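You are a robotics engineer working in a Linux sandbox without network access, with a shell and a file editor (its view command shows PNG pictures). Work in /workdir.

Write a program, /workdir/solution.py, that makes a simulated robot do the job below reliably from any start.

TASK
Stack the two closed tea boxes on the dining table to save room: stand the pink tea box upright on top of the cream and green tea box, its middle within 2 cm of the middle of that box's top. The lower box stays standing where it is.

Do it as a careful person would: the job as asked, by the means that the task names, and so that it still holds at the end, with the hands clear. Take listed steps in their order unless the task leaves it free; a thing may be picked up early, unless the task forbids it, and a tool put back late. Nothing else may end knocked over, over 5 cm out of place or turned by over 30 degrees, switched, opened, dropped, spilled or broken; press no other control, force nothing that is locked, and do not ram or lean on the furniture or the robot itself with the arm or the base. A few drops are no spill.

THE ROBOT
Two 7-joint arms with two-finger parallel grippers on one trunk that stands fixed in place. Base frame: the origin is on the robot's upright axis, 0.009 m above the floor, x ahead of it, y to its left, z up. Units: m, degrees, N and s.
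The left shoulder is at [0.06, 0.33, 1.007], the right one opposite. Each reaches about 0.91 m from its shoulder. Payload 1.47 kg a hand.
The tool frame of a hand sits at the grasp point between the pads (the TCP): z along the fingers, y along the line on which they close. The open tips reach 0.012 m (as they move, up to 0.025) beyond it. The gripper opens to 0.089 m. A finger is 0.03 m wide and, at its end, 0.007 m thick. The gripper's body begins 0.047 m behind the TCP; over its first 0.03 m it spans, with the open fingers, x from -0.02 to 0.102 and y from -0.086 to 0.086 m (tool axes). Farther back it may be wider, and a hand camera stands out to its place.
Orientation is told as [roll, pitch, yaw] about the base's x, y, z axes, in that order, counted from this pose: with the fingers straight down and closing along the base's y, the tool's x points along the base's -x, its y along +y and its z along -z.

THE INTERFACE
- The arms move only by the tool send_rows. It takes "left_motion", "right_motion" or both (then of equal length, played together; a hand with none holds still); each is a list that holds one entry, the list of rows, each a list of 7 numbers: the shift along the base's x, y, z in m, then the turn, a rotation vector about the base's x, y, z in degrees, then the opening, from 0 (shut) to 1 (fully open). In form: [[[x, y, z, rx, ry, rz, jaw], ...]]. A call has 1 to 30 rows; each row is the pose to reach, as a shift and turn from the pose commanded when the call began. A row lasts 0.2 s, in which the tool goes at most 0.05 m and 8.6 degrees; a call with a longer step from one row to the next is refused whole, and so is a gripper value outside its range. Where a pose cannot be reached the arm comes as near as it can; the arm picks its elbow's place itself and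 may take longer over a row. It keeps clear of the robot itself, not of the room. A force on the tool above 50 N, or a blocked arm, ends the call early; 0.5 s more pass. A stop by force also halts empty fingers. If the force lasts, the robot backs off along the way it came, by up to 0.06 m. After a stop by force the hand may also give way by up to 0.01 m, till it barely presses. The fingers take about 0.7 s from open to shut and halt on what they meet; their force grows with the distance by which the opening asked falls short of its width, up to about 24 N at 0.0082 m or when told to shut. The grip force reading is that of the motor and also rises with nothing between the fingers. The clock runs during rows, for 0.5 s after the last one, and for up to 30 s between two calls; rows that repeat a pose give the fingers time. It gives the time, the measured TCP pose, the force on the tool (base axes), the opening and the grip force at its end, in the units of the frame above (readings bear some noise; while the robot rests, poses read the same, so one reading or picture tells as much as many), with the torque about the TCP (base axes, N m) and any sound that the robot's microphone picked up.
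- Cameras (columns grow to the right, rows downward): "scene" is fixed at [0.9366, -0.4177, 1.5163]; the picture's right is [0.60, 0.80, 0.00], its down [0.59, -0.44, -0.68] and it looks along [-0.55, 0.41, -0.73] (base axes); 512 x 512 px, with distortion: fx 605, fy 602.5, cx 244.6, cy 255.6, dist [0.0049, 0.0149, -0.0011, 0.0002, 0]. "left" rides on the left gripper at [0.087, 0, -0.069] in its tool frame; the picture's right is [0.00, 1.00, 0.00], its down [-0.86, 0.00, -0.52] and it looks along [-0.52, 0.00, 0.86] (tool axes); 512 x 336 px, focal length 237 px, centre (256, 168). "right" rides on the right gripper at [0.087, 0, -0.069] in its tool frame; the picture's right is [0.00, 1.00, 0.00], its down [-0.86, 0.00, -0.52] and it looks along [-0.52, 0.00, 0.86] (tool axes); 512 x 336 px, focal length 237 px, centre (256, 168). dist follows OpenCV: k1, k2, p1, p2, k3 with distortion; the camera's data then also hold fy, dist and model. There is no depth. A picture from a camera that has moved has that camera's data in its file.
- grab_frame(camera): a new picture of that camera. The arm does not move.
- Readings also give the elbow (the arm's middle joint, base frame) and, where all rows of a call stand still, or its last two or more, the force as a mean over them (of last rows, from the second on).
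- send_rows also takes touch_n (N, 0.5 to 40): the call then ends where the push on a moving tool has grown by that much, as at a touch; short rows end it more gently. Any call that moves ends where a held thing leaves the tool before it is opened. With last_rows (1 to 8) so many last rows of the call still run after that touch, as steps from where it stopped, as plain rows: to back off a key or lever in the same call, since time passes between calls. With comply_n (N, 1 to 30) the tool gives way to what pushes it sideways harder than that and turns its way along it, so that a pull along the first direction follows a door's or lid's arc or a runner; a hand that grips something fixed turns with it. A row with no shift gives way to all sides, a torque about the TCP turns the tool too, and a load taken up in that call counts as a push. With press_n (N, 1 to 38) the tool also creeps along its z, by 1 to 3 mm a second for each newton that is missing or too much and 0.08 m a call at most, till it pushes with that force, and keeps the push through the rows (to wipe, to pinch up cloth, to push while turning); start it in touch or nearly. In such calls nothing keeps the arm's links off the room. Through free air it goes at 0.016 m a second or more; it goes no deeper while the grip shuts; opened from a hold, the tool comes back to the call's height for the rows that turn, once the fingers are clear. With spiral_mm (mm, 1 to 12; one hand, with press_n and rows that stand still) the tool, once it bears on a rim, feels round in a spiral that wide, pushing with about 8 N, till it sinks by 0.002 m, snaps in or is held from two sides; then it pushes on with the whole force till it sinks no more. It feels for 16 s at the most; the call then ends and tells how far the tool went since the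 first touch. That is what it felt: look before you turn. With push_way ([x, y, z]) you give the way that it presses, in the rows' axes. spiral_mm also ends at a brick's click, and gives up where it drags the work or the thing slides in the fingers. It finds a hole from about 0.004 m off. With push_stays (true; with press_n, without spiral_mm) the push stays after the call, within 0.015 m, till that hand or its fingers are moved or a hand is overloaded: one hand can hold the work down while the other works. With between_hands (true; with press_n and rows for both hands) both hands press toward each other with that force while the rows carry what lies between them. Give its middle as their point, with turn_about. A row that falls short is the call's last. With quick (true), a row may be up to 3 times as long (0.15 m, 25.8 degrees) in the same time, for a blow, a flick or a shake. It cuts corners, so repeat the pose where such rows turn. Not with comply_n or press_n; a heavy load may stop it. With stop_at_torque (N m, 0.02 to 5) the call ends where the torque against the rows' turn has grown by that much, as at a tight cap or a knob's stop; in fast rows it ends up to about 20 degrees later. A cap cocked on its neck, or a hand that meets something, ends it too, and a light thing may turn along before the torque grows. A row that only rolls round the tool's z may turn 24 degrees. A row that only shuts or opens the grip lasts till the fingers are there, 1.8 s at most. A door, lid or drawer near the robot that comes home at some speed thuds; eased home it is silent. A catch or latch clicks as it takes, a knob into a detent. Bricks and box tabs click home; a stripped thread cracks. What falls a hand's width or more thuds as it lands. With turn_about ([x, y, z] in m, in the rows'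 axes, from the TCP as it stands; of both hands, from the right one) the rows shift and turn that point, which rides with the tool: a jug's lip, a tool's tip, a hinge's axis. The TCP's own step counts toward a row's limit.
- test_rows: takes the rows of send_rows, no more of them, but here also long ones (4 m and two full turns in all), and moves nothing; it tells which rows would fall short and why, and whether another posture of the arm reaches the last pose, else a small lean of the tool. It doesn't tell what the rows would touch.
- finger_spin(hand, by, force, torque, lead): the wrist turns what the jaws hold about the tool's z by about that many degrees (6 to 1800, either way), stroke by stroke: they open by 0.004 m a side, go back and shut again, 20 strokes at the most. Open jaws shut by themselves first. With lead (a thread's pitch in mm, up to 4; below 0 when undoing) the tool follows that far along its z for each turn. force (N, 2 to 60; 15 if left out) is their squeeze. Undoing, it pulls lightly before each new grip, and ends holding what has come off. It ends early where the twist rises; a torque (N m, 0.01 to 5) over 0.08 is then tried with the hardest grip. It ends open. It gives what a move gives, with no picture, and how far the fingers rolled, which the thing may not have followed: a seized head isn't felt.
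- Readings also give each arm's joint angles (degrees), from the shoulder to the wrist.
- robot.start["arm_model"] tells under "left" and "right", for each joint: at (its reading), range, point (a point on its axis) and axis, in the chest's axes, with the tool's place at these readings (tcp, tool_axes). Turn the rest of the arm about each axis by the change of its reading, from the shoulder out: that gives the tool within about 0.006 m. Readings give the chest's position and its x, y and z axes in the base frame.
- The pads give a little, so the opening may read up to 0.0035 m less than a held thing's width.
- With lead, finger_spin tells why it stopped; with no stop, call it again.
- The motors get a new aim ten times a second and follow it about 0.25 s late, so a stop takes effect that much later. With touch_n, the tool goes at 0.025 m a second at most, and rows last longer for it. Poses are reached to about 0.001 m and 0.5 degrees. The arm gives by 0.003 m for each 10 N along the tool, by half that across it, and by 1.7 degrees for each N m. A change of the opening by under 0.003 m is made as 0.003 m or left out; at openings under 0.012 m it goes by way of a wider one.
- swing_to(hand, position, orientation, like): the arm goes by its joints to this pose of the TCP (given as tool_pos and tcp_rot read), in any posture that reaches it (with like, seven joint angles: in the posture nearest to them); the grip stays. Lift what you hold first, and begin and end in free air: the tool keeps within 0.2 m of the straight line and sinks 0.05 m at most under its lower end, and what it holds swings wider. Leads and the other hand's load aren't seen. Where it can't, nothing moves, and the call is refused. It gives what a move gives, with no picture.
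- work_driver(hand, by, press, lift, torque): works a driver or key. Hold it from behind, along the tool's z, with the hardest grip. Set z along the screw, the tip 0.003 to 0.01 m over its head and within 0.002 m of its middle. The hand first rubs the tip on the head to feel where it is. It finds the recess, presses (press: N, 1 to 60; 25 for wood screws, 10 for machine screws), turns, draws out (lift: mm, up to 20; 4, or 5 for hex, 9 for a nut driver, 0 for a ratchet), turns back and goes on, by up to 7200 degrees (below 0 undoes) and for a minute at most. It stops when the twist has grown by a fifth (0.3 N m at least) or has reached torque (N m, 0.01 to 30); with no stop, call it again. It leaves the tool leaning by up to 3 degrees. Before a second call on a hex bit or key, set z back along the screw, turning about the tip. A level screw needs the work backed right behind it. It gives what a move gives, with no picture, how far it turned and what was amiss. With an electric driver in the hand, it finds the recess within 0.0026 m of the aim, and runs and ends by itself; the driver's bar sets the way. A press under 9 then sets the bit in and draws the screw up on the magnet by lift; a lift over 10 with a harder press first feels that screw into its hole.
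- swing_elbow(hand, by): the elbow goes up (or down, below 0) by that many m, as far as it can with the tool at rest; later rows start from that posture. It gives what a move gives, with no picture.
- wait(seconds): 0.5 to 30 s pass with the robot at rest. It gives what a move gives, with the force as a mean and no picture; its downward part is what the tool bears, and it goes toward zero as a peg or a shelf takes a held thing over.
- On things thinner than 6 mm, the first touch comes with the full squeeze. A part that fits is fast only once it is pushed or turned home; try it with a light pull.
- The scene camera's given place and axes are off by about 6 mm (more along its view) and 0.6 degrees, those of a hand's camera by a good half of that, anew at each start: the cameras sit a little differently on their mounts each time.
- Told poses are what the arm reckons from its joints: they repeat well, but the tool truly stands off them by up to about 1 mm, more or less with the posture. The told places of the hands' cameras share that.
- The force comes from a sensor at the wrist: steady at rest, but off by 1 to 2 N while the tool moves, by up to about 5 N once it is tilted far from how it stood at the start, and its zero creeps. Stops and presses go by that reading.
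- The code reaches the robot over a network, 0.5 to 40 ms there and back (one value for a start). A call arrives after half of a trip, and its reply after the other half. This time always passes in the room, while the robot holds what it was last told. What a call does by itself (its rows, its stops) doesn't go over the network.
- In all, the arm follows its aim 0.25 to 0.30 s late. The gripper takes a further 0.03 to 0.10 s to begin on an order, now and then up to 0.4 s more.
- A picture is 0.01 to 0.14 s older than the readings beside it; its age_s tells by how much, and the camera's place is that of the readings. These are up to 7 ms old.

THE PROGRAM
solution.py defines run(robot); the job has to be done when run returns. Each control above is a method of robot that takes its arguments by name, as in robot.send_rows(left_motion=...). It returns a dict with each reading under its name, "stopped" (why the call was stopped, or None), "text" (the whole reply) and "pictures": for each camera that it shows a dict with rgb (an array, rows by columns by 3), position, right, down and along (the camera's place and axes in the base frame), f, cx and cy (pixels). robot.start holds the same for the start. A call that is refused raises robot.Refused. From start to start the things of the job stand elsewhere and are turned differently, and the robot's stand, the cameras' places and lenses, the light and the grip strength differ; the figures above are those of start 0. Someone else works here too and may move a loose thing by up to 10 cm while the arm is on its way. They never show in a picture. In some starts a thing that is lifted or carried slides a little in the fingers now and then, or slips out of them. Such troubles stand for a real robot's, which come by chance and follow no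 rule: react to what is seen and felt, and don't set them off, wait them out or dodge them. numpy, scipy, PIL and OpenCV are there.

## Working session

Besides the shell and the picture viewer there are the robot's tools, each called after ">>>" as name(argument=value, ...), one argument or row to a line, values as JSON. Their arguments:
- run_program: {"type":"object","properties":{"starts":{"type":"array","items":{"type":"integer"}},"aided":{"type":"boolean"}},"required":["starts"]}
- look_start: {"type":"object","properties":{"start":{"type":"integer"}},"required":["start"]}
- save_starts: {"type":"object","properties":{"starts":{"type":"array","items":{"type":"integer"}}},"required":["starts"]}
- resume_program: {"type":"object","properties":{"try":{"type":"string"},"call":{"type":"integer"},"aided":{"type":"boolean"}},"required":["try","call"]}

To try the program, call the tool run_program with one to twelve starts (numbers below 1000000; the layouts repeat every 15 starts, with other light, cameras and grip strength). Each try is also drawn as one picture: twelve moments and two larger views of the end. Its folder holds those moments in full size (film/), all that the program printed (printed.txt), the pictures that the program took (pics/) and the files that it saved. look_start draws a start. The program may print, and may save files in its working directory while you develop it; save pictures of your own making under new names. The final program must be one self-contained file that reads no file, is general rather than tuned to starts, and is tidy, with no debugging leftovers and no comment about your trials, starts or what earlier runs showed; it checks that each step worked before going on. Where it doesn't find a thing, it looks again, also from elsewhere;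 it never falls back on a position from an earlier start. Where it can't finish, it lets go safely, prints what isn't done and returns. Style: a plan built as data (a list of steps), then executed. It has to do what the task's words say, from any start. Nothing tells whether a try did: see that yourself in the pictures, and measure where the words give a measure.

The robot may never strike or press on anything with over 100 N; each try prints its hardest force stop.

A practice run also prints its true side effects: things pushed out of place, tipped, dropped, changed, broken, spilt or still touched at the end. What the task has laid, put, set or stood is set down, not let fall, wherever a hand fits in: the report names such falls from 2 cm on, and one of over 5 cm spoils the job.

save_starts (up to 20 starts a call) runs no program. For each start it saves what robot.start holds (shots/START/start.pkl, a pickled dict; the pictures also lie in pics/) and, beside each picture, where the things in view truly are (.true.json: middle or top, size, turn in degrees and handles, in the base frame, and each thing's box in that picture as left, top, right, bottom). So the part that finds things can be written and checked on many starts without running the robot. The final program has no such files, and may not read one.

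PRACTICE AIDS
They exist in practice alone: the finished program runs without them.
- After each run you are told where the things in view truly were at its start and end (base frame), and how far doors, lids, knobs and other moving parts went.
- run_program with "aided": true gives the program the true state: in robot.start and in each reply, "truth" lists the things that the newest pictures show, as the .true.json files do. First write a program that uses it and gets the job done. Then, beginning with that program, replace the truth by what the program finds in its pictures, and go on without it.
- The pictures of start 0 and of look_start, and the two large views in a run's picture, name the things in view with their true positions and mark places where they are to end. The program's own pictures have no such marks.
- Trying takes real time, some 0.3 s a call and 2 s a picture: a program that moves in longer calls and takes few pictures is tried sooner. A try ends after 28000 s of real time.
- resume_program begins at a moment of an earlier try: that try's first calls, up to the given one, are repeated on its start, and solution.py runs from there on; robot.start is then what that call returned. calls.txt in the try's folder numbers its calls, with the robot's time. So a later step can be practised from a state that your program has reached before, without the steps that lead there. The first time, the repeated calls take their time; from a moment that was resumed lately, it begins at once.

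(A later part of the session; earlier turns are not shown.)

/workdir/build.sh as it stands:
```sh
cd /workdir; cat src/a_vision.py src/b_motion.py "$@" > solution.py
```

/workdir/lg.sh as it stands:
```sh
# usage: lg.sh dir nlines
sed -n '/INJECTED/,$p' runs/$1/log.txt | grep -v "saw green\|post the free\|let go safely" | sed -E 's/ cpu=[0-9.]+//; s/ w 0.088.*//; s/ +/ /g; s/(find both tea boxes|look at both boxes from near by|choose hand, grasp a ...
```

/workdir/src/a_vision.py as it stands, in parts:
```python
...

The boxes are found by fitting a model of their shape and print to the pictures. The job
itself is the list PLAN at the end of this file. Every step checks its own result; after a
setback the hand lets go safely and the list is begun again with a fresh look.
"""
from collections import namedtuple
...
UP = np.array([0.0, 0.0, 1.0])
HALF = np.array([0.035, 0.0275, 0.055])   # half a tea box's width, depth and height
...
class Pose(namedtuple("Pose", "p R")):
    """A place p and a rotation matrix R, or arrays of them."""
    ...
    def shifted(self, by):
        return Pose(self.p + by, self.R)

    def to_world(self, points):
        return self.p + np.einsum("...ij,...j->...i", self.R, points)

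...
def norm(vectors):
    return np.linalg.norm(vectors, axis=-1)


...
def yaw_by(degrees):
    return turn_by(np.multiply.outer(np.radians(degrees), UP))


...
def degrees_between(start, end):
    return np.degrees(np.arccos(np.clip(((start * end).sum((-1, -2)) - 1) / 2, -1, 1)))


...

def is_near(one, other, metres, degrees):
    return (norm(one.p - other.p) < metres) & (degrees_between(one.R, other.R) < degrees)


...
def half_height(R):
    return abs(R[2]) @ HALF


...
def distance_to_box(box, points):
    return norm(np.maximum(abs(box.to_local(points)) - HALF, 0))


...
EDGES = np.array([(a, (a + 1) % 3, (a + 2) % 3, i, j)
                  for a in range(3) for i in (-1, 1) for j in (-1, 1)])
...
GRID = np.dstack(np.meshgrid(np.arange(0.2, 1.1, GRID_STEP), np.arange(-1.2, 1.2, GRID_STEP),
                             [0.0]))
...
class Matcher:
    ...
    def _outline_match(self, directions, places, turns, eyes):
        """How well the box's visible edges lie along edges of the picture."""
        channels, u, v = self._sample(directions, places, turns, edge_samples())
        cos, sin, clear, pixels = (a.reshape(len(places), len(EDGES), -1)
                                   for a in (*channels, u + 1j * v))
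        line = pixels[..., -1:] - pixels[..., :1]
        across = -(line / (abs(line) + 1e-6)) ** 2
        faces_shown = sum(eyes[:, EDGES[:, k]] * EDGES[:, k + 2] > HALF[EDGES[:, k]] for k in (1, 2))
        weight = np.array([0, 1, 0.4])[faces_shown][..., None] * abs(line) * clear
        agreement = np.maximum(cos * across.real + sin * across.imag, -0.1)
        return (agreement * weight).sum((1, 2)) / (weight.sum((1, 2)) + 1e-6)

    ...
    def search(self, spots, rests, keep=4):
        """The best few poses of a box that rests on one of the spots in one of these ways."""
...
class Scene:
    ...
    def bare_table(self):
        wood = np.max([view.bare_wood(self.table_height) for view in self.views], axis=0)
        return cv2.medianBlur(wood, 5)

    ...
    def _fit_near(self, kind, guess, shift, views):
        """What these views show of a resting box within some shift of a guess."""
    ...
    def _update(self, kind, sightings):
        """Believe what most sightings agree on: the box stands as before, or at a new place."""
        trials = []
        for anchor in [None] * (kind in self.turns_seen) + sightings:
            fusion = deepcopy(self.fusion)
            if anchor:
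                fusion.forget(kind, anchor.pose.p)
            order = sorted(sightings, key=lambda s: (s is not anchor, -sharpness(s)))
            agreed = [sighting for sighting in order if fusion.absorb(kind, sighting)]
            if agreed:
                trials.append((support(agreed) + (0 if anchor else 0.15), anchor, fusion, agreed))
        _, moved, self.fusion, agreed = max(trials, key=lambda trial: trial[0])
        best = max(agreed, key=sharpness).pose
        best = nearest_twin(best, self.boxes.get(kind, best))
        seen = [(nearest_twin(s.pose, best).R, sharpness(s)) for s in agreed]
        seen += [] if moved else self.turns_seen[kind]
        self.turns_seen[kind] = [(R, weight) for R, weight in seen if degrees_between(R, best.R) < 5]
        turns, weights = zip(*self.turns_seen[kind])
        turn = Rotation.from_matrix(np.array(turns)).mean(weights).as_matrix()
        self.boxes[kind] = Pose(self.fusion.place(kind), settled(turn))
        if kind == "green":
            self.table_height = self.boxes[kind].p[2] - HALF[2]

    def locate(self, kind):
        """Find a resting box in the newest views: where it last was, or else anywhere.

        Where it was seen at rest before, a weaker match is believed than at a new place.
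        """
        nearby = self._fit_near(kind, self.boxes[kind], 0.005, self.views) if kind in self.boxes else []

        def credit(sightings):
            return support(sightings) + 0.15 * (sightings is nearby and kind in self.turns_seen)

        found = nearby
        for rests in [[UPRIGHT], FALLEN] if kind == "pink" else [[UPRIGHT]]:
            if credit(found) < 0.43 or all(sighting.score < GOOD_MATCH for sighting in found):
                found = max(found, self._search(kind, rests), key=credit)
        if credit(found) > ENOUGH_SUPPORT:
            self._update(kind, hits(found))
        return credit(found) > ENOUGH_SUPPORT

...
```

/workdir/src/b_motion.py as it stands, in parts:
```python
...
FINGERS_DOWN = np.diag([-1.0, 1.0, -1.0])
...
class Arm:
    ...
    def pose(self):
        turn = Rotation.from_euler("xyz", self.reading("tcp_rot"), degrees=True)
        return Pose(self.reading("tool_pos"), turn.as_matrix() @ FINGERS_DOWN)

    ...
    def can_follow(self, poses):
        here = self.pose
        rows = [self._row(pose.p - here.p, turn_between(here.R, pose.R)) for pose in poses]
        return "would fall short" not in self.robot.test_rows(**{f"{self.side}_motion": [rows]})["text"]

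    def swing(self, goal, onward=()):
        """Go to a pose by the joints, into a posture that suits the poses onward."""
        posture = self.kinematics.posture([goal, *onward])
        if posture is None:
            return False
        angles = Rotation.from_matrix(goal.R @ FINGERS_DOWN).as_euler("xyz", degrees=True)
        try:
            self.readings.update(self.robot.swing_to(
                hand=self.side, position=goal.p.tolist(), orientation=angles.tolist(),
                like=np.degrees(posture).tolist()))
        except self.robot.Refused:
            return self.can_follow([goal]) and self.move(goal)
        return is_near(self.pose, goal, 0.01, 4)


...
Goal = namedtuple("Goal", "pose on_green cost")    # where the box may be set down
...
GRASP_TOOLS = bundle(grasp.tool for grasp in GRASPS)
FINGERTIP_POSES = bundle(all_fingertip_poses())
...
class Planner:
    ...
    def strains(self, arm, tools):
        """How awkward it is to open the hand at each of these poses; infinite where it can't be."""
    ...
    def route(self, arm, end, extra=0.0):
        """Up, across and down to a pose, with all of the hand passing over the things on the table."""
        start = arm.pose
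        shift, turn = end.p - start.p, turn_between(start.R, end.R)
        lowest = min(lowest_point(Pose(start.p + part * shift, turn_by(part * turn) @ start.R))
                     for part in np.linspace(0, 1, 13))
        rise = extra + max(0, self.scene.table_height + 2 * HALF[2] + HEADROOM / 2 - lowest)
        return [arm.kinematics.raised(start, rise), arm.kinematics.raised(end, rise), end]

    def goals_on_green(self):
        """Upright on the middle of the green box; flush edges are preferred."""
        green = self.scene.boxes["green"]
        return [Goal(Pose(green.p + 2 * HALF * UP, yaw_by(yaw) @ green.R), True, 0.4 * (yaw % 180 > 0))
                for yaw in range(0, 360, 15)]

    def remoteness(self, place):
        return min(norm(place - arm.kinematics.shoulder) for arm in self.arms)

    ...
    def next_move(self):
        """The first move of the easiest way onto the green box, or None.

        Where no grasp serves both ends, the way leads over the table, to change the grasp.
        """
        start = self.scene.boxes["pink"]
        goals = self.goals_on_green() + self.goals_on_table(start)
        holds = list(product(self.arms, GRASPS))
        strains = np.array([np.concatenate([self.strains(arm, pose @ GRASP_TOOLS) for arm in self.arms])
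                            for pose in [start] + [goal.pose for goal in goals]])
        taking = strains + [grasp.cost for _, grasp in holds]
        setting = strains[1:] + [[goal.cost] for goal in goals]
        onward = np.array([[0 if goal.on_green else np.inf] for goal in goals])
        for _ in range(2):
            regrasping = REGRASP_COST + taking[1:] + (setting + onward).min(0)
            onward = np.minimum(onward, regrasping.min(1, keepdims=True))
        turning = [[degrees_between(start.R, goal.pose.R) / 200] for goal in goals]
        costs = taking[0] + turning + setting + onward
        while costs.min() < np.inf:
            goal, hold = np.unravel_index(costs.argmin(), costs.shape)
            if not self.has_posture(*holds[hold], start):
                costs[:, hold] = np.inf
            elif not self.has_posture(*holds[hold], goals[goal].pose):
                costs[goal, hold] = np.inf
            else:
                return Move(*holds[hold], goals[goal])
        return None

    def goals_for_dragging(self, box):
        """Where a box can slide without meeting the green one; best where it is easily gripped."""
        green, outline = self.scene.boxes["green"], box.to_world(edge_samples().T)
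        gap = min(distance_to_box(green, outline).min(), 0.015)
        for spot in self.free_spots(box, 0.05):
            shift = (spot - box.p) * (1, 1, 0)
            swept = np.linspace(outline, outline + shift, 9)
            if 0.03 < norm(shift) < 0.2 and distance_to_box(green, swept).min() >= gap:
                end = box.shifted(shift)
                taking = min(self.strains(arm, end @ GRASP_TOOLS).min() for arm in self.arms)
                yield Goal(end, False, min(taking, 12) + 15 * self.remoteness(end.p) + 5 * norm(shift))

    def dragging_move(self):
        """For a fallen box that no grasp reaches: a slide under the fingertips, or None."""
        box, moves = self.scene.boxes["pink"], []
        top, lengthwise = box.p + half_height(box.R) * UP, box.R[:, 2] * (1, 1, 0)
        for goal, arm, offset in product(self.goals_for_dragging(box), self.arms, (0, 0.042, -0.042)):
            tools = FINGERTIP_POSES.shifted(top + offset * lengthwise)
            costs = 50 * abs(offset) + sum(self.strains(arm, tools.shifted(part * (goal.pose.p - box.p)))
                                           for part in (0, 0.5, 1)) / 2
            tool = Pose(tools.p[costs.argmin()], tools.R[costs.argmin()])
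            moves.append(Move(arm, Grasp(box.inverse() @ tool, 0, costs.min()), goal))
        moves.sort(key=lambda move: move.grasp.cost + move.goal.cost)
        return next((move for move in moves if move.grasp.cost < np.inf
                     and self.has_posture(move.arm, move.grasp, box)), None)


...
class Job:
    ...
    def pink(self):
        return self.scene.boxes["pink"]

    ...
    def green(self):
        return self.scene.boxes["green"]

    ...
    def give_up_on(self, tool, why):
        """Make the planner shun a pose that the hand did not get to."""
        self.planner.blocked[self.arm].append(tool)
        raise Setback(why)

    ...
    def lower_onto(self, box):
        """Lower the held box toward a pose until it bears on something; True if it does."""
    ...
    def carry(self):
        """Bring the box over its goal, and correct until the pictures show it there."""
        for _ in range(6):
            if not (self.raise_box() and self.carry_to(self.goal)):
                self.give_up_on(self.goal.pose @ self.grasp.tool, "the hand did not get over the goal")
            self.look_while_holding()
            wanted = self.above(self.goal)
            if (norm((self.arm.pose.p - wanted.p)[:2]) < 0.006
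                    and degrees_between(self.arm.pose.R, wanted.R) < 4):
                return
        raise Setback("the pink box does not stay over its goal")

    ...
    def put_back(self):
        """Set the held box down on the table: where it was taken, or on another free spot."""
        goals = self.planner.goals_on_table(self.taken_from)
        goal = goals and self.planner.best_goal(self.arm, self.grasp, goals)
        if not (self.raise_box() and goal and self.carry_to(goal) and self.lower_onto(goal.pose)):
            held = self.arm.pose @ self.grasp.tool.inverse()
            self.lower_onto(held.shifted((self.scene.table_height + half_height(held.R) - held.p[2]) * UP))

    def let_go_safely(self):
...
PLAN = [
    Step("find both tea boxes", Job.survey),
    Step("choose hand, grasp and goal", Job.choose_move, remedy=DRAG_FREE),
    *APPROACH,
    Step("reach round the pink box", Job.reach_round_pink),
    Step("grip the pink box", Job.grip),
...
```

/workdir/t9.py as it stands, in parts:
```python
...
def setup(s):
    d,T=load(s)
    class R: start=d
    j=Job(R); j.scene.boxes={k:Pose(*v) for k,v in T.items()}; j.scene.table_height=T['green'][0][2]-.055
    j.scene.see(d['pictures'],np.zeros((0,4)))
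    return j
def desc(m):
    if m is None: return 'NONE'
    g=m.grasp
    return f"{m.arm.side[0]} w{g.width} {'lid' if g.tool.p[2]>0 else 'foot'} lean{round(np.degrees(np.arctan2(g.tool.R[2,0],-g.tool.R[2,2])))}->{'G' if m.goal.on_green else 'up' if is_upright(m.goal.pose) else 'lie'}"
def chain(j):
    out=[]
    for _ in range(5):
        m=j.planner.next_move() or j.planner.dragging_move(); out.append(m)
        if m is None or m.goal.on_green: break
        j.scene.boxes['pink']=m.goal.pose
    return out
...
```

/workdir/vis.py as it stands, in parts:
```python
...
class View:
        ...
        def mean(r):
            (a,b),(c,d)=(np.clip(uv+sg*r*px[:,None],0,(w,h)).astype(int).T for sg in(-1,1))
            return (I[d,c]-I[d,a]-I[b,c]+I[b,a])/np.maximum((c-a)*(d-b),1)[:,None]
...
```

View /workdir/runs/019_start35/film.png

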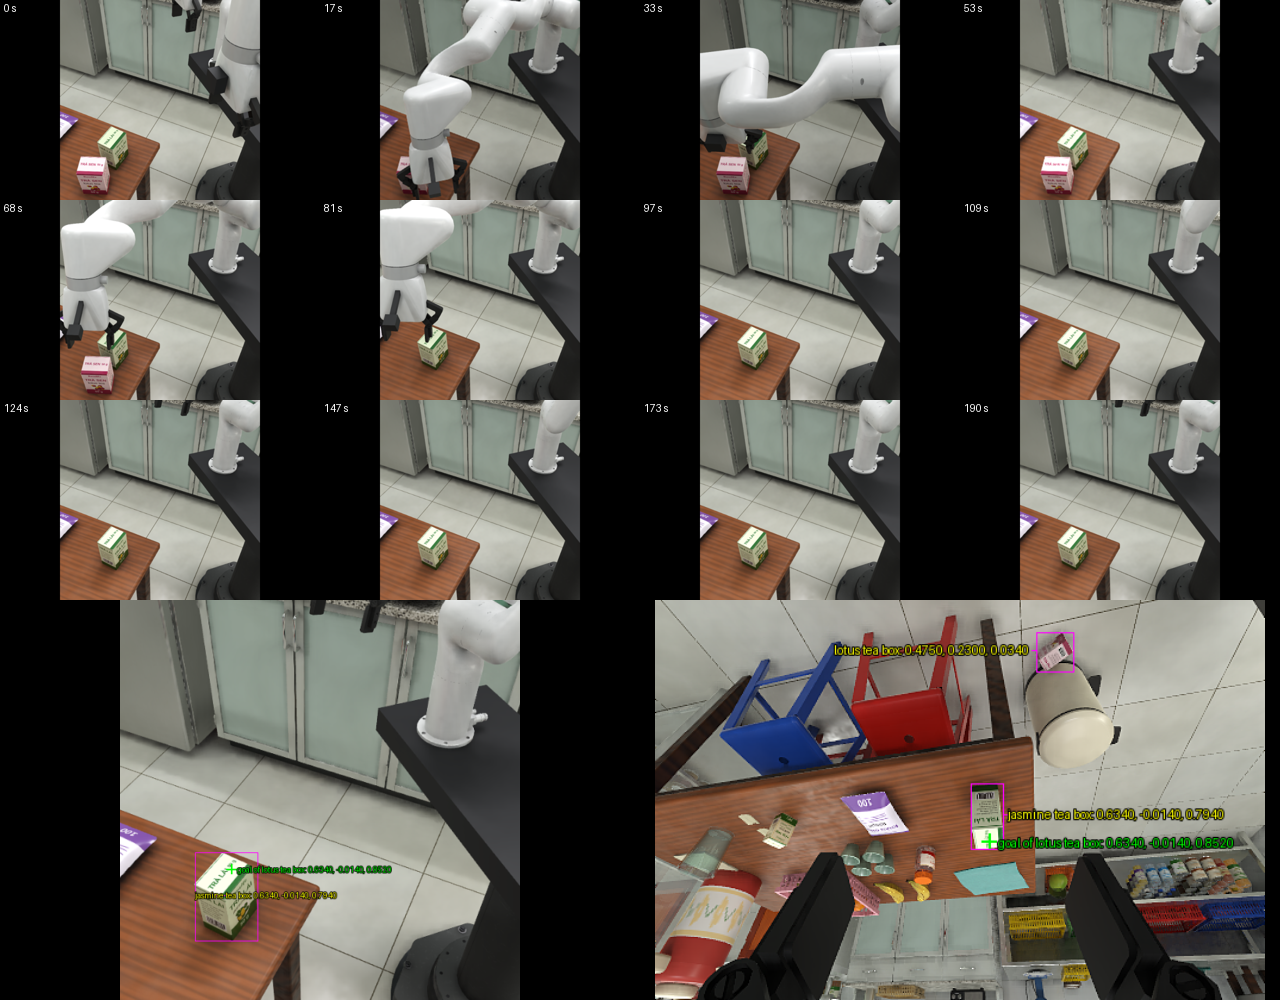

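```bash
cd /workdir && sh lg.sh 019_start32 60; echo ------; sh lg.sh 019_start38 50
```

```text
Could INJECTED pink [-0.0414 -0.0709 0. ]
 saw pink [ 0.717 -0.1828 0.7901] rpy [ 0. 0. 165.] s0.87 l0.91 ERR [-0. 1.2 -4.9] tilt 0 yaw -15.0
[19.2] reach round the pink box ok=False left [ 0.6664 -0.2548 0.8236] rpy [180. -49.9 -3.9]
Could not reach round the pink box: the pink box is not between the fingers.
 saw pink [ 0.7172 -0.1829 0.7902] rpy [ 0. 0. 164.9] s0.86 l0.88 r0.74 ERR [ 0.2 1.1 -4.8] tilt 0 yaw -15.0
[23.0] find both tea boxes ok=True
[23.0] choose hand, grasp and goal ok=True
 grasp 0.055 lean 60 goal [0.8323 0.0235 0.8996] rpy [ 0. 0. 142.4] True pinch z 0.032
[27.1] hover over the pink box ok=True left [ 0.6845 -0.1742 0.9408] rpy [180. -60. -15.2]
 saw pink [ 0.717 -0.1834 0.791 ] rpy [ 0. 0. 164.8] s0.86 l0.93 r0.73 ERR [ 0. 0.6 -4. ] tilt 0 yaw -15.0
[27.1] look at both boxes from near by ok=True
 saw pink [ 0.7171 -0.1834 0.7909] rpy [ 0. 0. 164.8] s0.86 l0.94 r0.69 ERR [ 0.1 0.6 -4.1] tilt 0 yaw -15.0
[32.1] reach round the pink box ok=True left [ 0.7095 -0.1807 0.8224] rpy [180. -60. -15.2]
Could INJECTED slide [-0.0037 0.001 0.008 ] 8
[36.5] grip the pink box ok=True left [ 0.7059 -0.18 0.8312] rpy [180. -68. -15.1] w 0.0517 16.4 [0.0, 0.6, 1.2]
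 held True [ 0.7186 -0.1816 0.9394] rpy [ 0.2 -0. 164.3] s0.75 l0.75 r0.68 slid [ 1.1 1.8 -8.8] 8.0 ERR [ 0.6 1.4 -3.6] tilt 0 yaw -15.0
[38.6] lift the pink box ok=True left [ 0.7058 -0.1802 0.9793] rpy [179.9 -67.9 -15.1] w 0.0517 16.3 [-0.5, 0.5, 0.6]
Could INJECTED green carry the pink box over its goal [-0.0162 0.0495 0. ]
 held True [0.815 0.0712 0.9394] rpy [ 0.5 -0.4 142.3] s0.73 l0.77 r0.78 slid [-1.1 -1.3 -1.3] 0.7 ERR [ 0. -0.8 -4.6] tilt 0 yaw -37.0
 ? left hand would fall short: row 2, 3, 4 (row 2: the arm is stretched; short by 0.011 m and 0.0 degrees; another posture of the arm reaches the last pose)
 REFUSED swing_to it found no way there; nothing moved
 ? left hand would fall short: row 1 (row 1: the arm is stretched; short by 0.028 m and 0.0 degrees; another posture of the arm reaches the last pose)
[44.2] carry the pink box over its goal ok=False left [0.8051 0.0796 1.0405] rpy [-178.9 -67.8 -38.1] w 0.0517 16.6 [0.2, 0.3, 0.4]
Could not carry the pink box over its goal: the hand did not get over the goal.
 ! 56.7 [ 0.7054 -0.178 0.8315] [0.6 0.3 2.3] ['stopped in row 3 (left hand): the force on the tool changed by as much as was asked']
 ! 57.7 [ 0.7054 -0.178 0.8315] [0.5 0.2 2.3] ['stopped in row 3 (left hand): the force on the tool changed by as much as was asked']
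[57.7] put the pink box back on the table ok=True left [ 0.7054 -0.178 0.8315] rpy [-177.8 -68.1 -31.6] w 0.0517 16.1 [0.5, 0.2, 2.3]
 saw pink [ 0.7175 -0.1845 0.7913] rpy [ 0. 0. 150.] r0.74 s0.89 l0.90 ERR [ 0.5 -0.5 -3.7] tilt 0 yaw -30.0
[61.9] find both tea boxes ok=True
[61.9] choose hand, grasp and goal ok=True
 grasp 0.055 lean 50 goal [0.8321 0.0242 0.8997] rpy [ 0. 0. 142.1] True pinch z 0.034
[68.6] hover over the pink box ok=True left [ 0.6917 -0.17 0.9432] rpy [-179.9 -49.9 -30.2]
 saw pink [ 0.7169 -0.1841 0.7917] rpy [ 0. 0. 150.2] s0.89 l0.98 r0.74 ERR [-0.1 -0.1 -3.3] tilt 0 yaw -30.0
[68.6] look at both boxes from near by ok=True
 saw pink [ 0.7169 -0.184 0.7914] rpy [ 0. 0. 150.3] s0.82 l0.87 r0.71 ERR [-0.1 -0. -3.6] tilt 0 yaw -30.0
[73.6] reach round the pink box ok=True left [ 0.7107 -0.1799 0.8259] rpy [179.8 -50. -29.8]
[76.3] grip the pink box ok=True left [ 0.7103 -0.18 0.826 ] rpy [179.8 -50. -29.9] w 0.0517 16.2 [0.1, 0.8, 1.6]
 held True [ 0.7163 -0.1847 0.9391] rpy [ 0.3 -0.7 149.5] s0.75 l0.75 r0.61 slid [-0.1 -0.6 -1.5] 0.8 ERR [-0.7 -0.7 -3.9] tilt 0 yaw -30.0
[78.5] lift the pink box ok=True left [ 0.7104 -0.1806 0.9745] rpy [179.9 -49.9 -29.9] w 0.0517 16.3 [-0.1, 0.5, 0.3]
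 held True [0.8314 0.0241 0.939 ] rpy [ 0.6 -1. 142.7] s0.77 l0.77 r0.74 slid [-0.4 0.1 -1.3] 1.0 ERR [-1.6 -0.9 -5. ] tilt 1 yaw -37.0
[82.0] carry the pink box over its goal ok=True left [0.8261 0.0288 0.9757] rpy [-179.6 -50.3 -37.5] w 0.0513 14.6 [0.9, 0.7, 0.3]
 ! 87.2 [0.8262 0.0281 0.936 ] [0. 0. 0.3] ['stopped in row 10 (left hand): the force on the tool changed by as much as was asked']
 held True [0.8321 0.0233 0.9003] rpy [ -0.1 -0.5 142.4] s0.78 l0.75 r0.74 slid [-0.3 0.2 0.8] 0.8 ERR [-0.9 -0.7 -4.7] tilt 1 yaw -38.0
[87.2] set the pink box down ok=True left [0.8262 0.0281 0.936 ] rpy [-178.7 -51.6 -38.7] w 0.0513 15.2 [0.0, 0.0, 0.3]
[93.9] let go and clear the hand ok=True left [0.8073 0.042 1.054 ] rpy [-178.4 -51.2 -39. ]
 saw pink [0.833 0.0247 0.9013] rpy [ -0. -0. 141.9] s0.89 l0.96 r0.80 ERR [ 0. -0.3 -3.7] tilt 0 yaw -38.0
[95.4] check the result ok=True left [0.8071 0.0419 1.0534] rpy [-178.4 -51.2 -39. ]
Done: the pink box stands on the green one, 2 mm from the middle of its top.
------
Could INJECTED pink [-0.0169 0.0247 0. ]
 saw pink [ 0.5154 -0.0173 0.796 ] rpy [ 0. 0. 125.9] s0.70 l0.79 r0.73 ERR [ 0.4 -1.3 1. ] tilt 0 yaw 127.0
[17.0] reach round the pink box ok=False left [0.4958 0.0094 0.8328] rpy [179.9 -19.9 -45.3]
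Could not reach round the pink box: the pink box is not between the fingers.
 saw pink [ 0.5152 -0.0175 0.7958] rpy [ 0. 0. 126.3] s0.79 l0.94 r0.75 ERR [ 0.2 -1.5 0.8] tilt 0 yaw 127.0
[18.8] find both tea boxes ok=True
[18.8] choose hand, grasp and goal ok=True
 grasp 0.055 lean 20 goal [0.6722 0.0839 0.9064] rpy [ 0. 0. 120.4] True pinch z 0.036
[21.3] hover over the pink box ok=True left [ 0.5075 -0.0076 0.9486] rpy [179.9 -19.8 -53.6]
 saw pink [ 0.5151 -0.0175 0.7958] rpy [ 0. 0. 126.4] s0.78 l0.92 r0.75 ERR [ 0.1 -1.5 0.8] tilt 0 yaw 127.0
[21.3] look at both boxes from near by ok=True
 saw pink [ 0.5153 -0.0173 0.7958] rpy [ 0. 0. 126.5] s0.67 l0.75 r0.72 ERR [ 0.3 -1.3 0.8] tilt 0 yaw 127.0
[26.0] reach round the pink box ok=True left [ 0.513 -0.0155 0.8312] rpy [179.9 -20.1 -53.9]
Could INJECTED slide [-0.0022 0.003 0.008 ] -5
[30.2] grip the pink box ok=True left [ 0.5112 -0.0117 0.8405] rpy [179.9 -14.8 -53.7] w 0.052 11.9 [-0.7, 1.0, 3.3]
 held True [ 0.5142 -0.0168 0.9453] rpy [ -1. -0.8 126.4] s0.73 l0.66 r0.78 slid [ 3.7 -5.3 -7.9] 4.6 ERR [-0.8 0.2 1.3] tilt 0 yaw 126.0
[32.3] lift the pink box ok=True left [ 0.5107 -0.0117 0.9898] rpy [179.9 -14.7 -53.7] w 0.052 12.5 [-0.3, 0.5, -0.6]
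 held True [0.6743 0.0842 0.9477] rpy [ -0.2 0.5 120.8] s0.71 l0.60 r0.81 slid [2.1 0. 0.6] 0.3 ERR [1.3 0.2 2.7] tilt 1 yaw 120.0
[35.3] carry the pink box over its goal ok=True left [0.6695 0.0908 0.9915] rpy [178.9 -15.9 -59.3] w 0.052 12.2 [-0.4, 0.9, -0.3]
Could INJECTED green set the pink box down [0.0088 0.0274 0. ]
 ! 42.1 [0.6763 0.1182 0.9426] [-0.3 1. 3.1] ['stopped in row 12 (left hand): the force on the tool changed by as much as was asked']
 ! 43.1 [0.6762 0.1182 0.9426] [0. 0.4 0.4] ['stopped in row 2 (left hand): the force on the tool changed by as much as was asked']
 held True [0.6795 0.1138 0.9046] rpy [ -0.2 -0.7 120.4] s0.64 l0.53 r0.78 slid [-1. 1.8 5.9] 0.5 ERR [ 0.5 -0.2 0.6] tilt 1 yaw 120.0
 held True [0.6692 0.0901 0.9418] rpy [ -0.2 -0.3 121.4] s0.67 l0.58 r0.80 slid [ 0.1 -0.8 1.2] 0.5 ERR [ 1.2 -0.9 1.8] tilt 1 yaw 121.0
 ! 50.4 [0.6667 0.0925 0.942 ] [-0.3 0.8 -0.3] ['stopped in row 8 (left hand): the force on the tool changed by as much as was asked']
 held True [0.6693 0.0874 0.9048] rpy [ 0.2 -0.6 121.2] s0.67 l0.56 r0.79 slid [-0.8 0.8 -0.4] 0.8 ERR [ 0.3 -0.6 -0.2] tilt 1 yaw 120.0
[50.4] set the pink box down ok=True left [0.6667 0.0925 0.942 ] rpy [178.1 -15.9 -59.5] w 0.0524 12.8 [-0.3, 0.8, -0.3]
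[55.1] let go and clear the hand ok=True left [0.6621 0.1 1.0587] rpy [178.1 -15.9 -59.6]
 saw pink [0.6687 0.0859 0.9065] rpy [ 0. -0. 119.7] s0.81 l0.84 r0.83 ERR [ 0.7 -1.1 1.5] tilt 0 yaw 120.0
[56.7] check the result ok=True left [0.6623 0.0998 1.0589] rpy [178.1 -16. -59.6]
Done: the pink box stands on the green one, 2 mm from the middle of its top.
```

```bash
cd /workdir && cat > slips.py <<'EOF'
import glob,re,sys
n=0;lifts=0
for d in sorted(glob.glob('runs/*')):
    if d < 'runs/'+(sys.argv[1] if len(sys.argv)>1 else ''): continue
    import os
    f=d+'/log.txt' if os.path.exists(d+'/log.txt') else d+'/printed.txt'
    if not os.path.exists(f): continue
    L=open(f).read().split('\n')
    g=None;gz=None;pk=None;fo=None
    for i,l in enumerate(L):
        if l.strip().startswith('grasp'): g=' '.join(l.split()[1:4])
        if '] grip the pink' in l:
            lifts+=1
            m=re.search(r'(left|right) \[([^\]]*)\]',l); gz=[float(x) for x in m.group(2).split()] if m else None
            m=re.search(r' w ([\d.]+) ([\d.]+)',l); fo=m and m.group(2)
        if 'saw pink' in l: pk=l
        if 'left the tool' in l:
            m=re.search(r'\[([^\]]*)\]',l)
            try: p=[float(x) for x in m.group(1).split()]
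            except: p=None
            nx=next((x for x in L[i+1:] if 'saw pink' in x or 'not to be seen' in x),'')
            f2=lambda s: re.sub(r' +',' ',re.sub(r' [slr]0\.\d\d.*','',s or '')).replace('saw pink','')
            print(d[5:],g,fo,p and gz and [round(a-b,3) for a,b in zip(p,gz)],'|',f2(pk),'->',f2(nx)); n+=1
print(n,lifts)
EOF
python slips.py
```

```text
006_start5 0.07 lean 30 None None |   [0.7101 0.0602 0.8025] rpy [ 0. 0. 157.7] [('s', 0.7), ('l', 0.73), ('r', 0.57)] ->   [0.7107 0.0602 0.8024] rpy [ 0. 0. 156.3] [('s', 0.84), ('l', 0.8), ('r', 0.94)]
006_start5 0.07 lean 20 None None |   [0.7109 0.0601 0.8023] rpy [ 0. 0. 156.7] [('s', 0.69), ('l', 0.74), ('r', 0.66)] ->   [0.7112 0.0603 0.802 ] rpy [ 0. 0. 156.] [('s', 0.87), ('l', 0.8), ('r', 0.89)]
007_start2 0.055 lean 60 None None |   [ 0.7147 -0.187 0.7996] rpy [ 0. 0. -16.5] [('s', 0.78), ('l', 0.92), ('r', 0.75)] ->   [ 0.7502 -0.1705 0.8007] rpy [ 0. 0. -24.8] [('s', 0.83), ('l', 0.93), ('r', 0.76)]
008_start5 0.07 lean 30 None None |   [0.7098 0.0602 0.8026] rpy [ 0. 0. 158.] [('s', 0.7), ('l', 0.74), ('r', 0.54)] ->   [0.7074 0.0598 0.8019] rpy [ 0. 0. 152.2] [('s', 0.86), ('l', 0.79), ('r', 0.92)]
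010_start11 0.055 lean 40 10.4 [0.073, 0.198, 0.15] |   [ 0.6621 -0.2613 0.8007] rpy [ 0. 0. -73.3] ->   [ 0.7236 -0.1048 0.8 ] rpy [ 0. 0. -31.4]
010_start14 0.055 lean 30 12.8 [-0.067, -0.209, 0.146] |   [0.7498 0.19 0.7993] rpy [ 0. 0. 34.9] ->   [ 0.7657 -0.0266 0.7774] rpy [148.1 -90. 0. ]
018_start17 0.055 lean 60 12.8 [0.005, 0.086, 0.121] |   [ 0.7141 -0.186 0.7855] rpy [ 0. 0. 163.6] ->   [0.7499 0.001 0.784 ] rpy [ 0. 0. 135.]
018_start33 0.055 lean 40 16.3 [-0.001, 0.0, 0.111] |   [0.6667 0.1008 0.7987] rpy [ 0. 0. -10.3] ->   [0.6669 0.1008 0.7987] rpy [ 0. 0. -10.2]
019_start35 0.07 lean 10 10.2 [-0.02, 0.008, 0.112] |   [0.7088 0.0582 0.7899] rpy [ 0. 0. -22.7] ->   [0.6977 0.0618 0.7913] rpy [ 0. 0. -22.3]
019_start35 0.07 lean 20 9.9 [0.0, -0.0, 0.099] |   [0.6979 0.0626 0.7925] rpy [ 0. 0. -22.5] ->   [0.6977 0.0625 0.793 ] rpy [ 0. 0. -22.4]
019_start35 0.07 lean 20 11.2 [-0.0, -0.0, 0.145] |   [0.6976 0.0624 0.7934] rpy [ 0. 0. -22.4] -> Could not find both tea boxes: the pink box is not to be seen.
019_start36 0.055 lean 30 15.3 [0.121, 0.02, 0.154] |   [ 0.5729 -0.0675 0.7846] rpy [ 0. 0. 73.3] ->   [ 0.7077 -0.0656 0.7855] rpy [ 0. 0. 39.8]
019_start37 0.055 lean 20 12.3 [-0.012, 0.125, 0.15] |   [0.5659 0.4187 0.7805] rpy [ 0. 0. 71.1] ->   [0.5536 0.5375 0.7817] rpy [ 0. 0. 44.1]
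13 77
```

```bash
cd /workdir && cat > lifts.py <<'EOF'
import glob,re,sys,os
for d in sorted(glob.glob('runs/*')):
    if d < 'runs/'+(sys.argv[1] if len(sys.argv)>1 else ''): continue
    f=d+'/log.txt' if os.path.exists(d+'/log.txt') else d+'/printed.txt'
    if not os.path.exists(f): continue
    L=open(f).read().split('\n'); out=[]
    for i,l in enumerate(L):
        if 'grip the pink' in l and 'Could' not in l:
            m=re.search(r' w ([\d.]+) (?:\w+ )?([\d.]+)',l); out.append(f"{m.group(1)[2:5]}/{m.group(2)}" if m else '?')
        if 'left the tool' in l and out: out[-1]+='*SLIP'
        if 'INJECTED' in l and 'drop' in l and out: out[-1]+='(inj)'
    if out: print(d[5:].replace('_start','/'),*out,end=' ; ')
EOF
python lifts.py; echo; grep -n "grip\|left the tool" runs/006_start5/printed.txt runs/008_start5/printed.txt runs/007_start2/printed.txt | cut -c1-220 | head -30
```

```text
006/0 ? ; 006/1 ? ; 006/2 ? ; 006/5 ?*SLIP ?*SLIP ? ; 007/0 ? ; 007/1 ? ; 007/2 ?*SLIP ? ; 007/3 ? ; 007/4 ? ; 007/5 ? ; 008/1 ? ? ; 008/2 ? ; 008/5 ?*SLIP ? ; 009/1 052/9.9 ; 009/6 052/15.2 ; 009/7 051/12.0 ; 009/9 052/11.9 ; 010/10 051/15.5 ; 010/11 052/10.4*SLIP 066/9.7 ; 010/12 052/10.7 ; 010/13 052/13.0 ; 010/14 052/12.8*SLIP ; 010/8 052/12.5 ; 013/14 052/13.2 ; 014/15 052/10.0 ; 014/16 051/13.2 ; 014/18 052/15.0 ; 014/19 052/9.9 066/9.8 ; 014/21 052/8.5 052/8.9 ; 014/22 052/14.4 052/15.5 ; 014/24 052/11.0 ; 014/25 052/9.8 ; 015/24 066/9.8 ; 016/16 051/12.9 ; 017/25 066/9.8 ; 018/17 052/12.8*SLIP 066/10.1 ; 018/20 066/10.0 066/9.9 066/9.8 ; 018/23 052/15.6 ; 018/26 052/13.0 066/10.1 ; 018/27 052/12.8 052/13.7 ; 018/28 052/10.6 052/10.6 ; 018/29 052/10.9 ; 018/30 052/10.3 066/10.5 ; 018/31 052/11.2 066/9.2 ; 018/33 051/16.3*SLIP 051/16.3 051/16.1 ; 019/32 051/16.4 051/16.2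 ; 019/34 051/12.9 ; 019/35 067/10.2*SLIP 067/9.9*SLIP 066/11.2*SLIP ; 019/36 052/15.3*SLIP 066/12.4 ; 019/37 051/12.3*SLIP 051/12.6 ; 019/38 052/11.9 ; 019/39 052/9.4 ; 019/40 052/12.2 ; 
runs/006_start5/printed.txt:13:[18.3] grip the pink box ok=True cpu=0.0 ('right', '[0.7086 0.0556 0.8393] rpy [180.  -30.3  66.9]', 'w', 0.0676, 8.2, [0.1, 0.1, 1.6])
runs/006_start5/printed.txt:14:     ! 20.5 [0.7076 0.0554 0.9842] [ 0.1  0.3 -0.2] ['heard: thud', 'stopped in row 8 (right hand): the held thing left the tool; the commanded pose is now the measured one']
runs/006_start5/printed.txt:30:[30.7] grip the pink box ok=True cpu=0.0 ('right', '[0.7094 0.0575 0.8396] rpy [180.  -20.   66.7]', 'w', 0.0676, 7.7, [-0.1, -0.1, 0.3])
runs/006_start5/printed.txt:31:     ! 32.3 [0.7089 0.0564 0.9277] [-0.3 -0.1 -0.3] ['stopped in row 5 (right hand): the held thing left the tool; the commanded pose is now the measured one']
runs/006_start5/printed.txt:47:[43.4] grip the pink box ok=True cpu=0.0 ('right', '[0.7104 0.0585 0.8392] rpy [-179.8  -19.8   66. ]', 'w', 0.0673, 8.6, [0.2, 0.2, 2.0])
```

```bash
cd /workdir && cp -r src src_v2 && sh build.sh && awk 'length>100{print FILENAME":"FNR": "length}' src/a_vision.py src/b_motion.py; python -m pyflakes solution.py 2>&1 | head; python - <<'EOF'
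import ast,re
s=open('/workdir/solution.py').read(); t=ast.parse(s)
names=set()
for n in ast.walk(t):
    if isinstance(n,(ast.FunctionDef,ast.ClassDef)): names.add(n.name)
    if isinstance(n,ast.Name) and isinstance(n.ctx,ast.Store): names.add(n.id)
    if isinstance(n,ast.Attribute) and isinstance(n.ctx,ast.Store): names.add(n.attr)
print([n for n in names if len(re.findall(r'\b'+n+r'\b',s))<2])
EOF
```

```text
src/a_vision.py:349: 101
src/a_vision.py:574: 101
src/a_vision.py:586: 104
src/b_motion.py:148: 104
src/b_motion.py:252: 103
src/b_motion.py:263: 103
src/b_motion.py:305: 104
src/b_motion.py:335: 103
src/b_motion.py:341: 102
src/b_motion.py:343: 105
src/b_motion.py:587: 103
src/b_motion.py:652: 107
python3.13: No module named pyflakes
['run', '__matmul__']
```

```bash
cd /workdir && cat t9.py data.py | head -70
```

```text
import time,sys,pickle
from cur import *; from data import load
np.set_printoptions(precision=3,suppress=True,linewidth=150)
def setup(s):
    d,T=load(s)
    class R: start=d
    j=Job(R); j.scene.boxes={k:Pose(*v) for k,v in T.items()}; j.scene.table_height=T['green'][0][2]-.055
    j.scene.see(d['pictures'],np.zeros((0,4)))
    return j
def desc(m):
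    if m is None: return 'NONE'
    g=m.grasp
    return f"{m.arm.side[0]} w{g.width} {'lid' if g.tool.p[2]>0 else 'foot'} lean{round(np.degrees(np.arctan2(g.tool.R[2,0],-g.tool.R[2,2])))}->{'G' if m.goal.on_green else 'up' if is_upright(m.goal.pose) else 'lie'}"
def chain(j):
    out=[]
    for _ in range(5):
        m=j.planner.next_move() or j.planner.dragging_move(); out.append(m)
        if m is None or m.goal.on_green: break
        j.scene.boxes['pink']=m.goal.pose
    return out
surf=np.array(list(product(np.linspace(-1,1,7),repeat=3)))*HALF
def fall(j,p0,rng):
    table=cv2.morphologyEx(j.scene.bare_table(),cv2.MORPH_CLOSE,np.ones((21,21)))
    pts=GRID[table>0]
    while True:
        rest=LYING[rng.integers(4)]; R=yaw_by(rng.uniform(0,360))@rest
        p=p0+(j.green.p-p0)*rng.uniform()+rng.normal(0,.05,3); p[2]=j.scene.table_height+half_height(R)
        b=Pose(p,R)
        if distance_to_box(j.green,b.to_world(surf)).min()>0.003 and norm(pts[:,:2]-p[:2]).min()<.01: return b
if __name__=='__main__':
    rng=np.random.default_rng(1); res=[]
    for s in range(15):
        j=setup(s); p0=j.pink.p; t=time.time()
        print(s,'upright:',[desc(m) for m in chain(j)],round(time.time()-t,1), len(j.planner.goals_on_table(j.pink))//60)
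        for _ in range(int(sys.argv[1])):
            b=fall(j,p0,rng); j.scene.boxes['pink']=b; c=chain(j); ok=c[-1] is not None and c[-1].goal.on_green
            res.append((s,b,ok,len(c)))
            if not ok or len(c)>1: print('    ',b.p,'dist',[round(norm((b.p-a.kinematics.shoulder)[:2]),2) for a in j.arms],'axis',b.R[:,2],'gap',distance_to_box(j.green,b.to_world(surf)).min().round(3),(b.p-j.green.p)[:2],[desc(m) for m in c])
    print(np.mean([r[2] for r in res]),np.bincount([r[3] for r in res if r[2]]))
import pickle,json,numpy as np,os
from scipy.spatial.transform import Rotation as Rot
def load(s):
    d=pickle.load(open(f'shots/{s}/start.pkl','rb')); T={}
    for c in ['scene','left','right']:
        for t in json.load(open(f'shots/{s}/pics/000_{c}.true.json'))['things']:
            k={'lotus tea box':'pink','jasmine tea box':'green'}.get(t['name'])
            if k: T[k]=(np.array(t['centre']),Rot.from_euler('z',t['yaw'],degrees=True).as_matrix())
    return d,T
```

```bash
cd /workdir && cat src/a_vision.py src/b_motion.py > cur.py && cat > t14.py <<'EOF'
from t9 import *
from multiprocessing import Pool
def one(s):
    rng=np.random.default_rng(s); res=[]; out=[]
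    j=setup(s); B=dict(j.scene.boxes)
    table=cv2.erode(cv2.morphologyEx(j.scene.bare_table(),cv2.MORPH_CLOSE,np.ones((21,21))),np.ones((7,7))); pts=GRID[table>0]
    for _ in range(int(sys.argv[1])):
        while True:
            j.scene.boxes=dict(B); k=['pink','green'][rng.integers(2)]
            d=yaw_by(rng.uniform(0,360))[:,0]*rng.uniform(.03,.1)
            j.scene.boxes[k]=b=Pose(B[k].p+d,yaw_by(rng.uniform(-25,25))@B[k].R)
            gap=distance_to_box(j.green,j.pink.to_world(surf)).min()
            if gap>0.005 and norm(pts[:,:2]-b.p[:2]).min()<.01: break
        c=chain(j); ok=c[-1] is not None and c[-1].goal.on_green; res.append(ok)
        if not ok or len(c)>1: out.append(f"{s} {k} {b.p} gap {gap:.3f} dist {[round(float(norm((b.p-a.kinematics.shoulder)[:2])),2) for a in j.arms]} {[desc(m) for m in c]}")
    return res,out
if __name__=='__main__':
    R=Pool(4).map(one,range(15))
    for r,o in R: print(*o,sep='\n',end='\n' if o else '')
    print(np.mean([x for r,o in R for x in r]))
EOF
nproc; OMP_NUM_THREADS=1 OPENBLAS_NUM_THREADS=1 timeout 560 python t14.py 24
```

```text
2
2 green [ 0.908 -0.009  0.802] gap 0.190 dist [0.91, 0.91] ['r w0.055 lid lean60->lie', 'r w0.055 lid lean90->lie', 'r w0.055 lid lean90->lie', 'r w0.055 lid lean90->lie', 'r w0.055 lid lean90->lie']
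9 green [ 0.826 -0.141  0.794] gap 0.030 dist [0.9, 0.79] ['r w0 lid lean40->up', 'r w0.055 lid lean50->G']
9 green [ 0.794 -0.139  0.794] gap 0.039 dist [0.87, 0.76] ['l w0 lid lean55->up', 'r w0.055 lid lean40->G']
9 pink [ 0.926 -0.049  0.794] gap 0.110 dist [0.94, 0.91] ['NONE']
9 green [ 0.793 -0.137  0.794] gap 0.024 dist [0.87, 0.76] ['r w0 lid lean40->up', 'r w0.055 lid lean30->G']
9 green [ 0.822 -0.146  0.794] gap 0.032 dist [0.9, 0.78] ['l w0 lid lean55->up', 'r w0.055 lid lean40->G']
9 green [ 0.848 -0.13   0.794] gap 0.030 dist [0.91, 0.81] ['l w0 lid lean55->up', 'r w0.055 lid lean50->G']
9 pink [0.883 0.018 0.794] gap 0.130 dist [0.88, 0.89] ['l w0 lid lean55->up', 'r w0.055 lid lean30->G']
0.9944444444444445
```

```bash
cd /workdir && python - <<'EOF'
def edit(path, pairs):
    s=open(path).read()
    for a,b in pairs:
        assert s.count(a)==1,(s.count(a),a)
        s=s.replace(a,b)
    open(path,'w').write(s)
edit('src/a_vision.py',[
('''The boxes are found by fitting a model of their shape and print to the pictures. The job
itself is the list PLAN at the end of this file. Every step checks its own result; after a
setback the hand lets go safely and the list is begun again with a fresh look.
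''','''The boxes are found by fitting a model of their shape and print to the pictures of all three
cameras. One hand carries the pink box while the other one watches from the side.

The job itself is the list PLAN at the end of this file. Every step checks its own result. After
a setback, such as a box that was moved or that slipped from the fingers, the hand lets go safely
and the list is begun again with a fresh look.
'''),
('''        faces_shown = sum(eyes[:, EDGES[:, k]] * EDGES[:, k + 2] > HALF[EDGES[:, k]] for k in (1, 2))
''','''        faces_shown = sum(eyes[:, EDGES[:, k]] * EDGES[:, k + 2] > HALF[EDGES[:, k]]
                          for k in (1, 2))
'''),
('''        self.turns_seen[kind] = [(R, weight) for R, weight in seen if degrees_between(R, best.R) < 5]
''','''        self.turns_seen[kind] = [(R, weight) for R, weight in seen
                                 if degrees_between(R, best.R) < 5]
'''),
('''        nearby = self._fit_near(kind, self.boxes[kind], 0.005, self.views) if kind in self.boxes else []
''','''        last = self.boxes.get(kind)
        nearby = self._fit_near(kind, last, 0.005, self.views) if last else []
'''),
('''def is_near(one, other, metres, degrees):
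''','''def roll_pitch_yaw(R):
    yaw = np.degrees(np.arctan2(R[1, 0], R[0, 0]))
    rest = yaw_by(-yaw) @ R
    return np.append(np.degrees(np.arctan2([-rest[1, 2], -rest[2, 0]], [rest[1, 1], rest[0, 0]])), yaw)


def is_near(one, other, metres, degrees):
'''.replace('''    return np.append(np.degrees(np.arctan2([-rest[1, 2], -rest[2, 0]], [rest[1, 1], rest[0, 0]])), yaw)
''','''    roll = np.degrees(np.arctan2(-rest[1, 2], rest[1, 1]))
    pitch = np.degrees(np.arctan2(-rest[2, 0], rest[0, 0]))
    return np.array([roll, pitch, yaw])
''')),
])
edit('src/b_motion.py',[
('''        return "would fall short" not in self.robot.test_rows(**{f"{self.side}_motion": [rows]})["text"]
''','''        reply = self.robot.test_rows(**{f"{self.side}_motion": [rows]})
        return "would fall short" not in reply["text"]
'''),
('''        angles = Rotation.from_matrix(goal.R @ FINGERS_DOWN).as_euler("xyz", degrees=True)
''','''        angles = roll_pitch_yaw(goal.R @ FINGERS_DOWN)
'''),
('''"""Up, across and down to a pose, with all of the hand passing over the things on the table."""''',
 '''"""Up, across and down to a pose, with the whole hand above the things on the table."""'''),
('''        return [Goal(Pose(green.p + 2 * HALF * UP, yaw_by(yaw) @ green.R), True, 0.4 * (yaw % 180 > 0))
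                for yaw in range(0, 360, 15)]
''','''        place = green.p + 2 * HALF * UP
        return [Goal(Pose(place, yaw_by(yaw) @ green.R), True, 0.4 * (yaw % 180 > 0))
                for yaw in range(0, 360, 15)]
'''),
('''        strains = np.array([np.concatenate([self.strains(arm, pose @ GRASP_TOOLS) for arm in self.arms])
''','''        strains = np.block([[self.strains(arm, pose @ GRASP_TOOLS) for arm in self.arms]
'''),
('''                yield Goal(end, False, min(taking, 12) + 15 * self.remoteness(end.p) + 5 * norm(shift))
''','''                cost = min(taking, 12) + 15 * self.remoteness(end.p) + 5 * norm(shift)
                yield Goal(end, False, cost)
'''),
('''        for goal, arm, offset in product(self.goals_for_dragging(box), self.arms, (0, 0.042, -0.042)):
            tools = FINGERTIP_POSES.shifted(top + offset * lengthwise)
            costs = 50 * abs(offset) + sum(self.strains(arm, tools.shifted(part * (goal.pose.p - box.p)))
                                           for part in (0, 0.5, 1)) / 2
''','''        offsets = (0, 0.042, -0.042)
        for goal, arm, offset in product(self.goals_for_dragging(box), self.arms, offsets):
            tools, slide = FINGERTIP_POSES.shifted(top + offset * lengthwise), goal.pose.p - box.p
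            costs = 50 * abs(offset) + sum(self.strains(arm, tools.shifted(part * slide))
                                           for part in (0, 0.5, 1)) / 2
'''),
('''                self.give_up_on(self.goal.pose @ self.grasp.tool, "the hand did not get over the goal")
''','''                self.give_up_on(self.goal.pose @ self.grasp.tool,
                                "the hand did not get over the goal")
'''),
('''            self.lower_onto(held.shifted((self.scene.table_height + half_height(held.R) - held.p[2]) * UP))
''','''            height = held.p[2] - half_height(held.R) - self.scene.table_height
            self.lower_onto(held.shifted(-height * UP))
'''),
])
EOF
awk 'length>100{print FILENAME":"FNR": "length}' src/a_vision.py src/b_motion.py
cat src/a_vision.py src/b_motion.py > cur.py
python - <<'EOF'
import sys; sys.path.insert(0,'/workdir')
from cur import *
Rs=list(Rotation.random(200,random_state=1).as_matrix())+[Rotation.from_euler('xyz',[a,p,b],degrees=True).as_matrix() for a in (0,30,180) for b in (0,-70,133) for p in (90,-90)]
print(max(degrees_between(Rotation.from_euler('xyz',roll_pitch_yaw(R),degrees=True).as_matrix(),R) for R in Rs))
EOF
python t9.py 0 2>&1 | head -15; sed -i '/filterwarnings/d' src/z_debug.py; sh build.sh src/z_debug.py
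```

```text
2.091309789151873e-06
numpy/_core/fromnumeric.py:3860: RuntimeWarning: Mean of empty slice.
  return _methods._mean(a, axis=axis, dtype=dtype,
numpy/_core/_methods.py:144: RuntimeWarning: invalid value encountered in scalar divide
  ret = ret.dtype.type(ret / rcount)
0 upright: ['r w0.055 lid lean30->G'] 0.9 6
1 upright: ['l w0.055 lid lean50->G'] 0.8 6
2 upright: ['l w0.055 lid lean60->G'] 0.9 6
3 upright: ['l w0.055 lid lean40->G'] 0.9 6
4 upright: ['r w0.055 lid lean30->G'] 0.9 6
5 upright: ['r w0.07 lid lean20->G'] 0.9 6
6 upright: ['r w0.055 lid lean30->G'] 0.8 6
7 upright: ['l w0.055 lid lean20->G'] 0.8 6
8 upright: ['l w0.055 lid lean20->G'] 0.8 6
9 upright: ['r w0.055 lid lean30->G'] 0.8 6
10 upright: ['r w0.055 lid lean40->G'] 0.8 6
```

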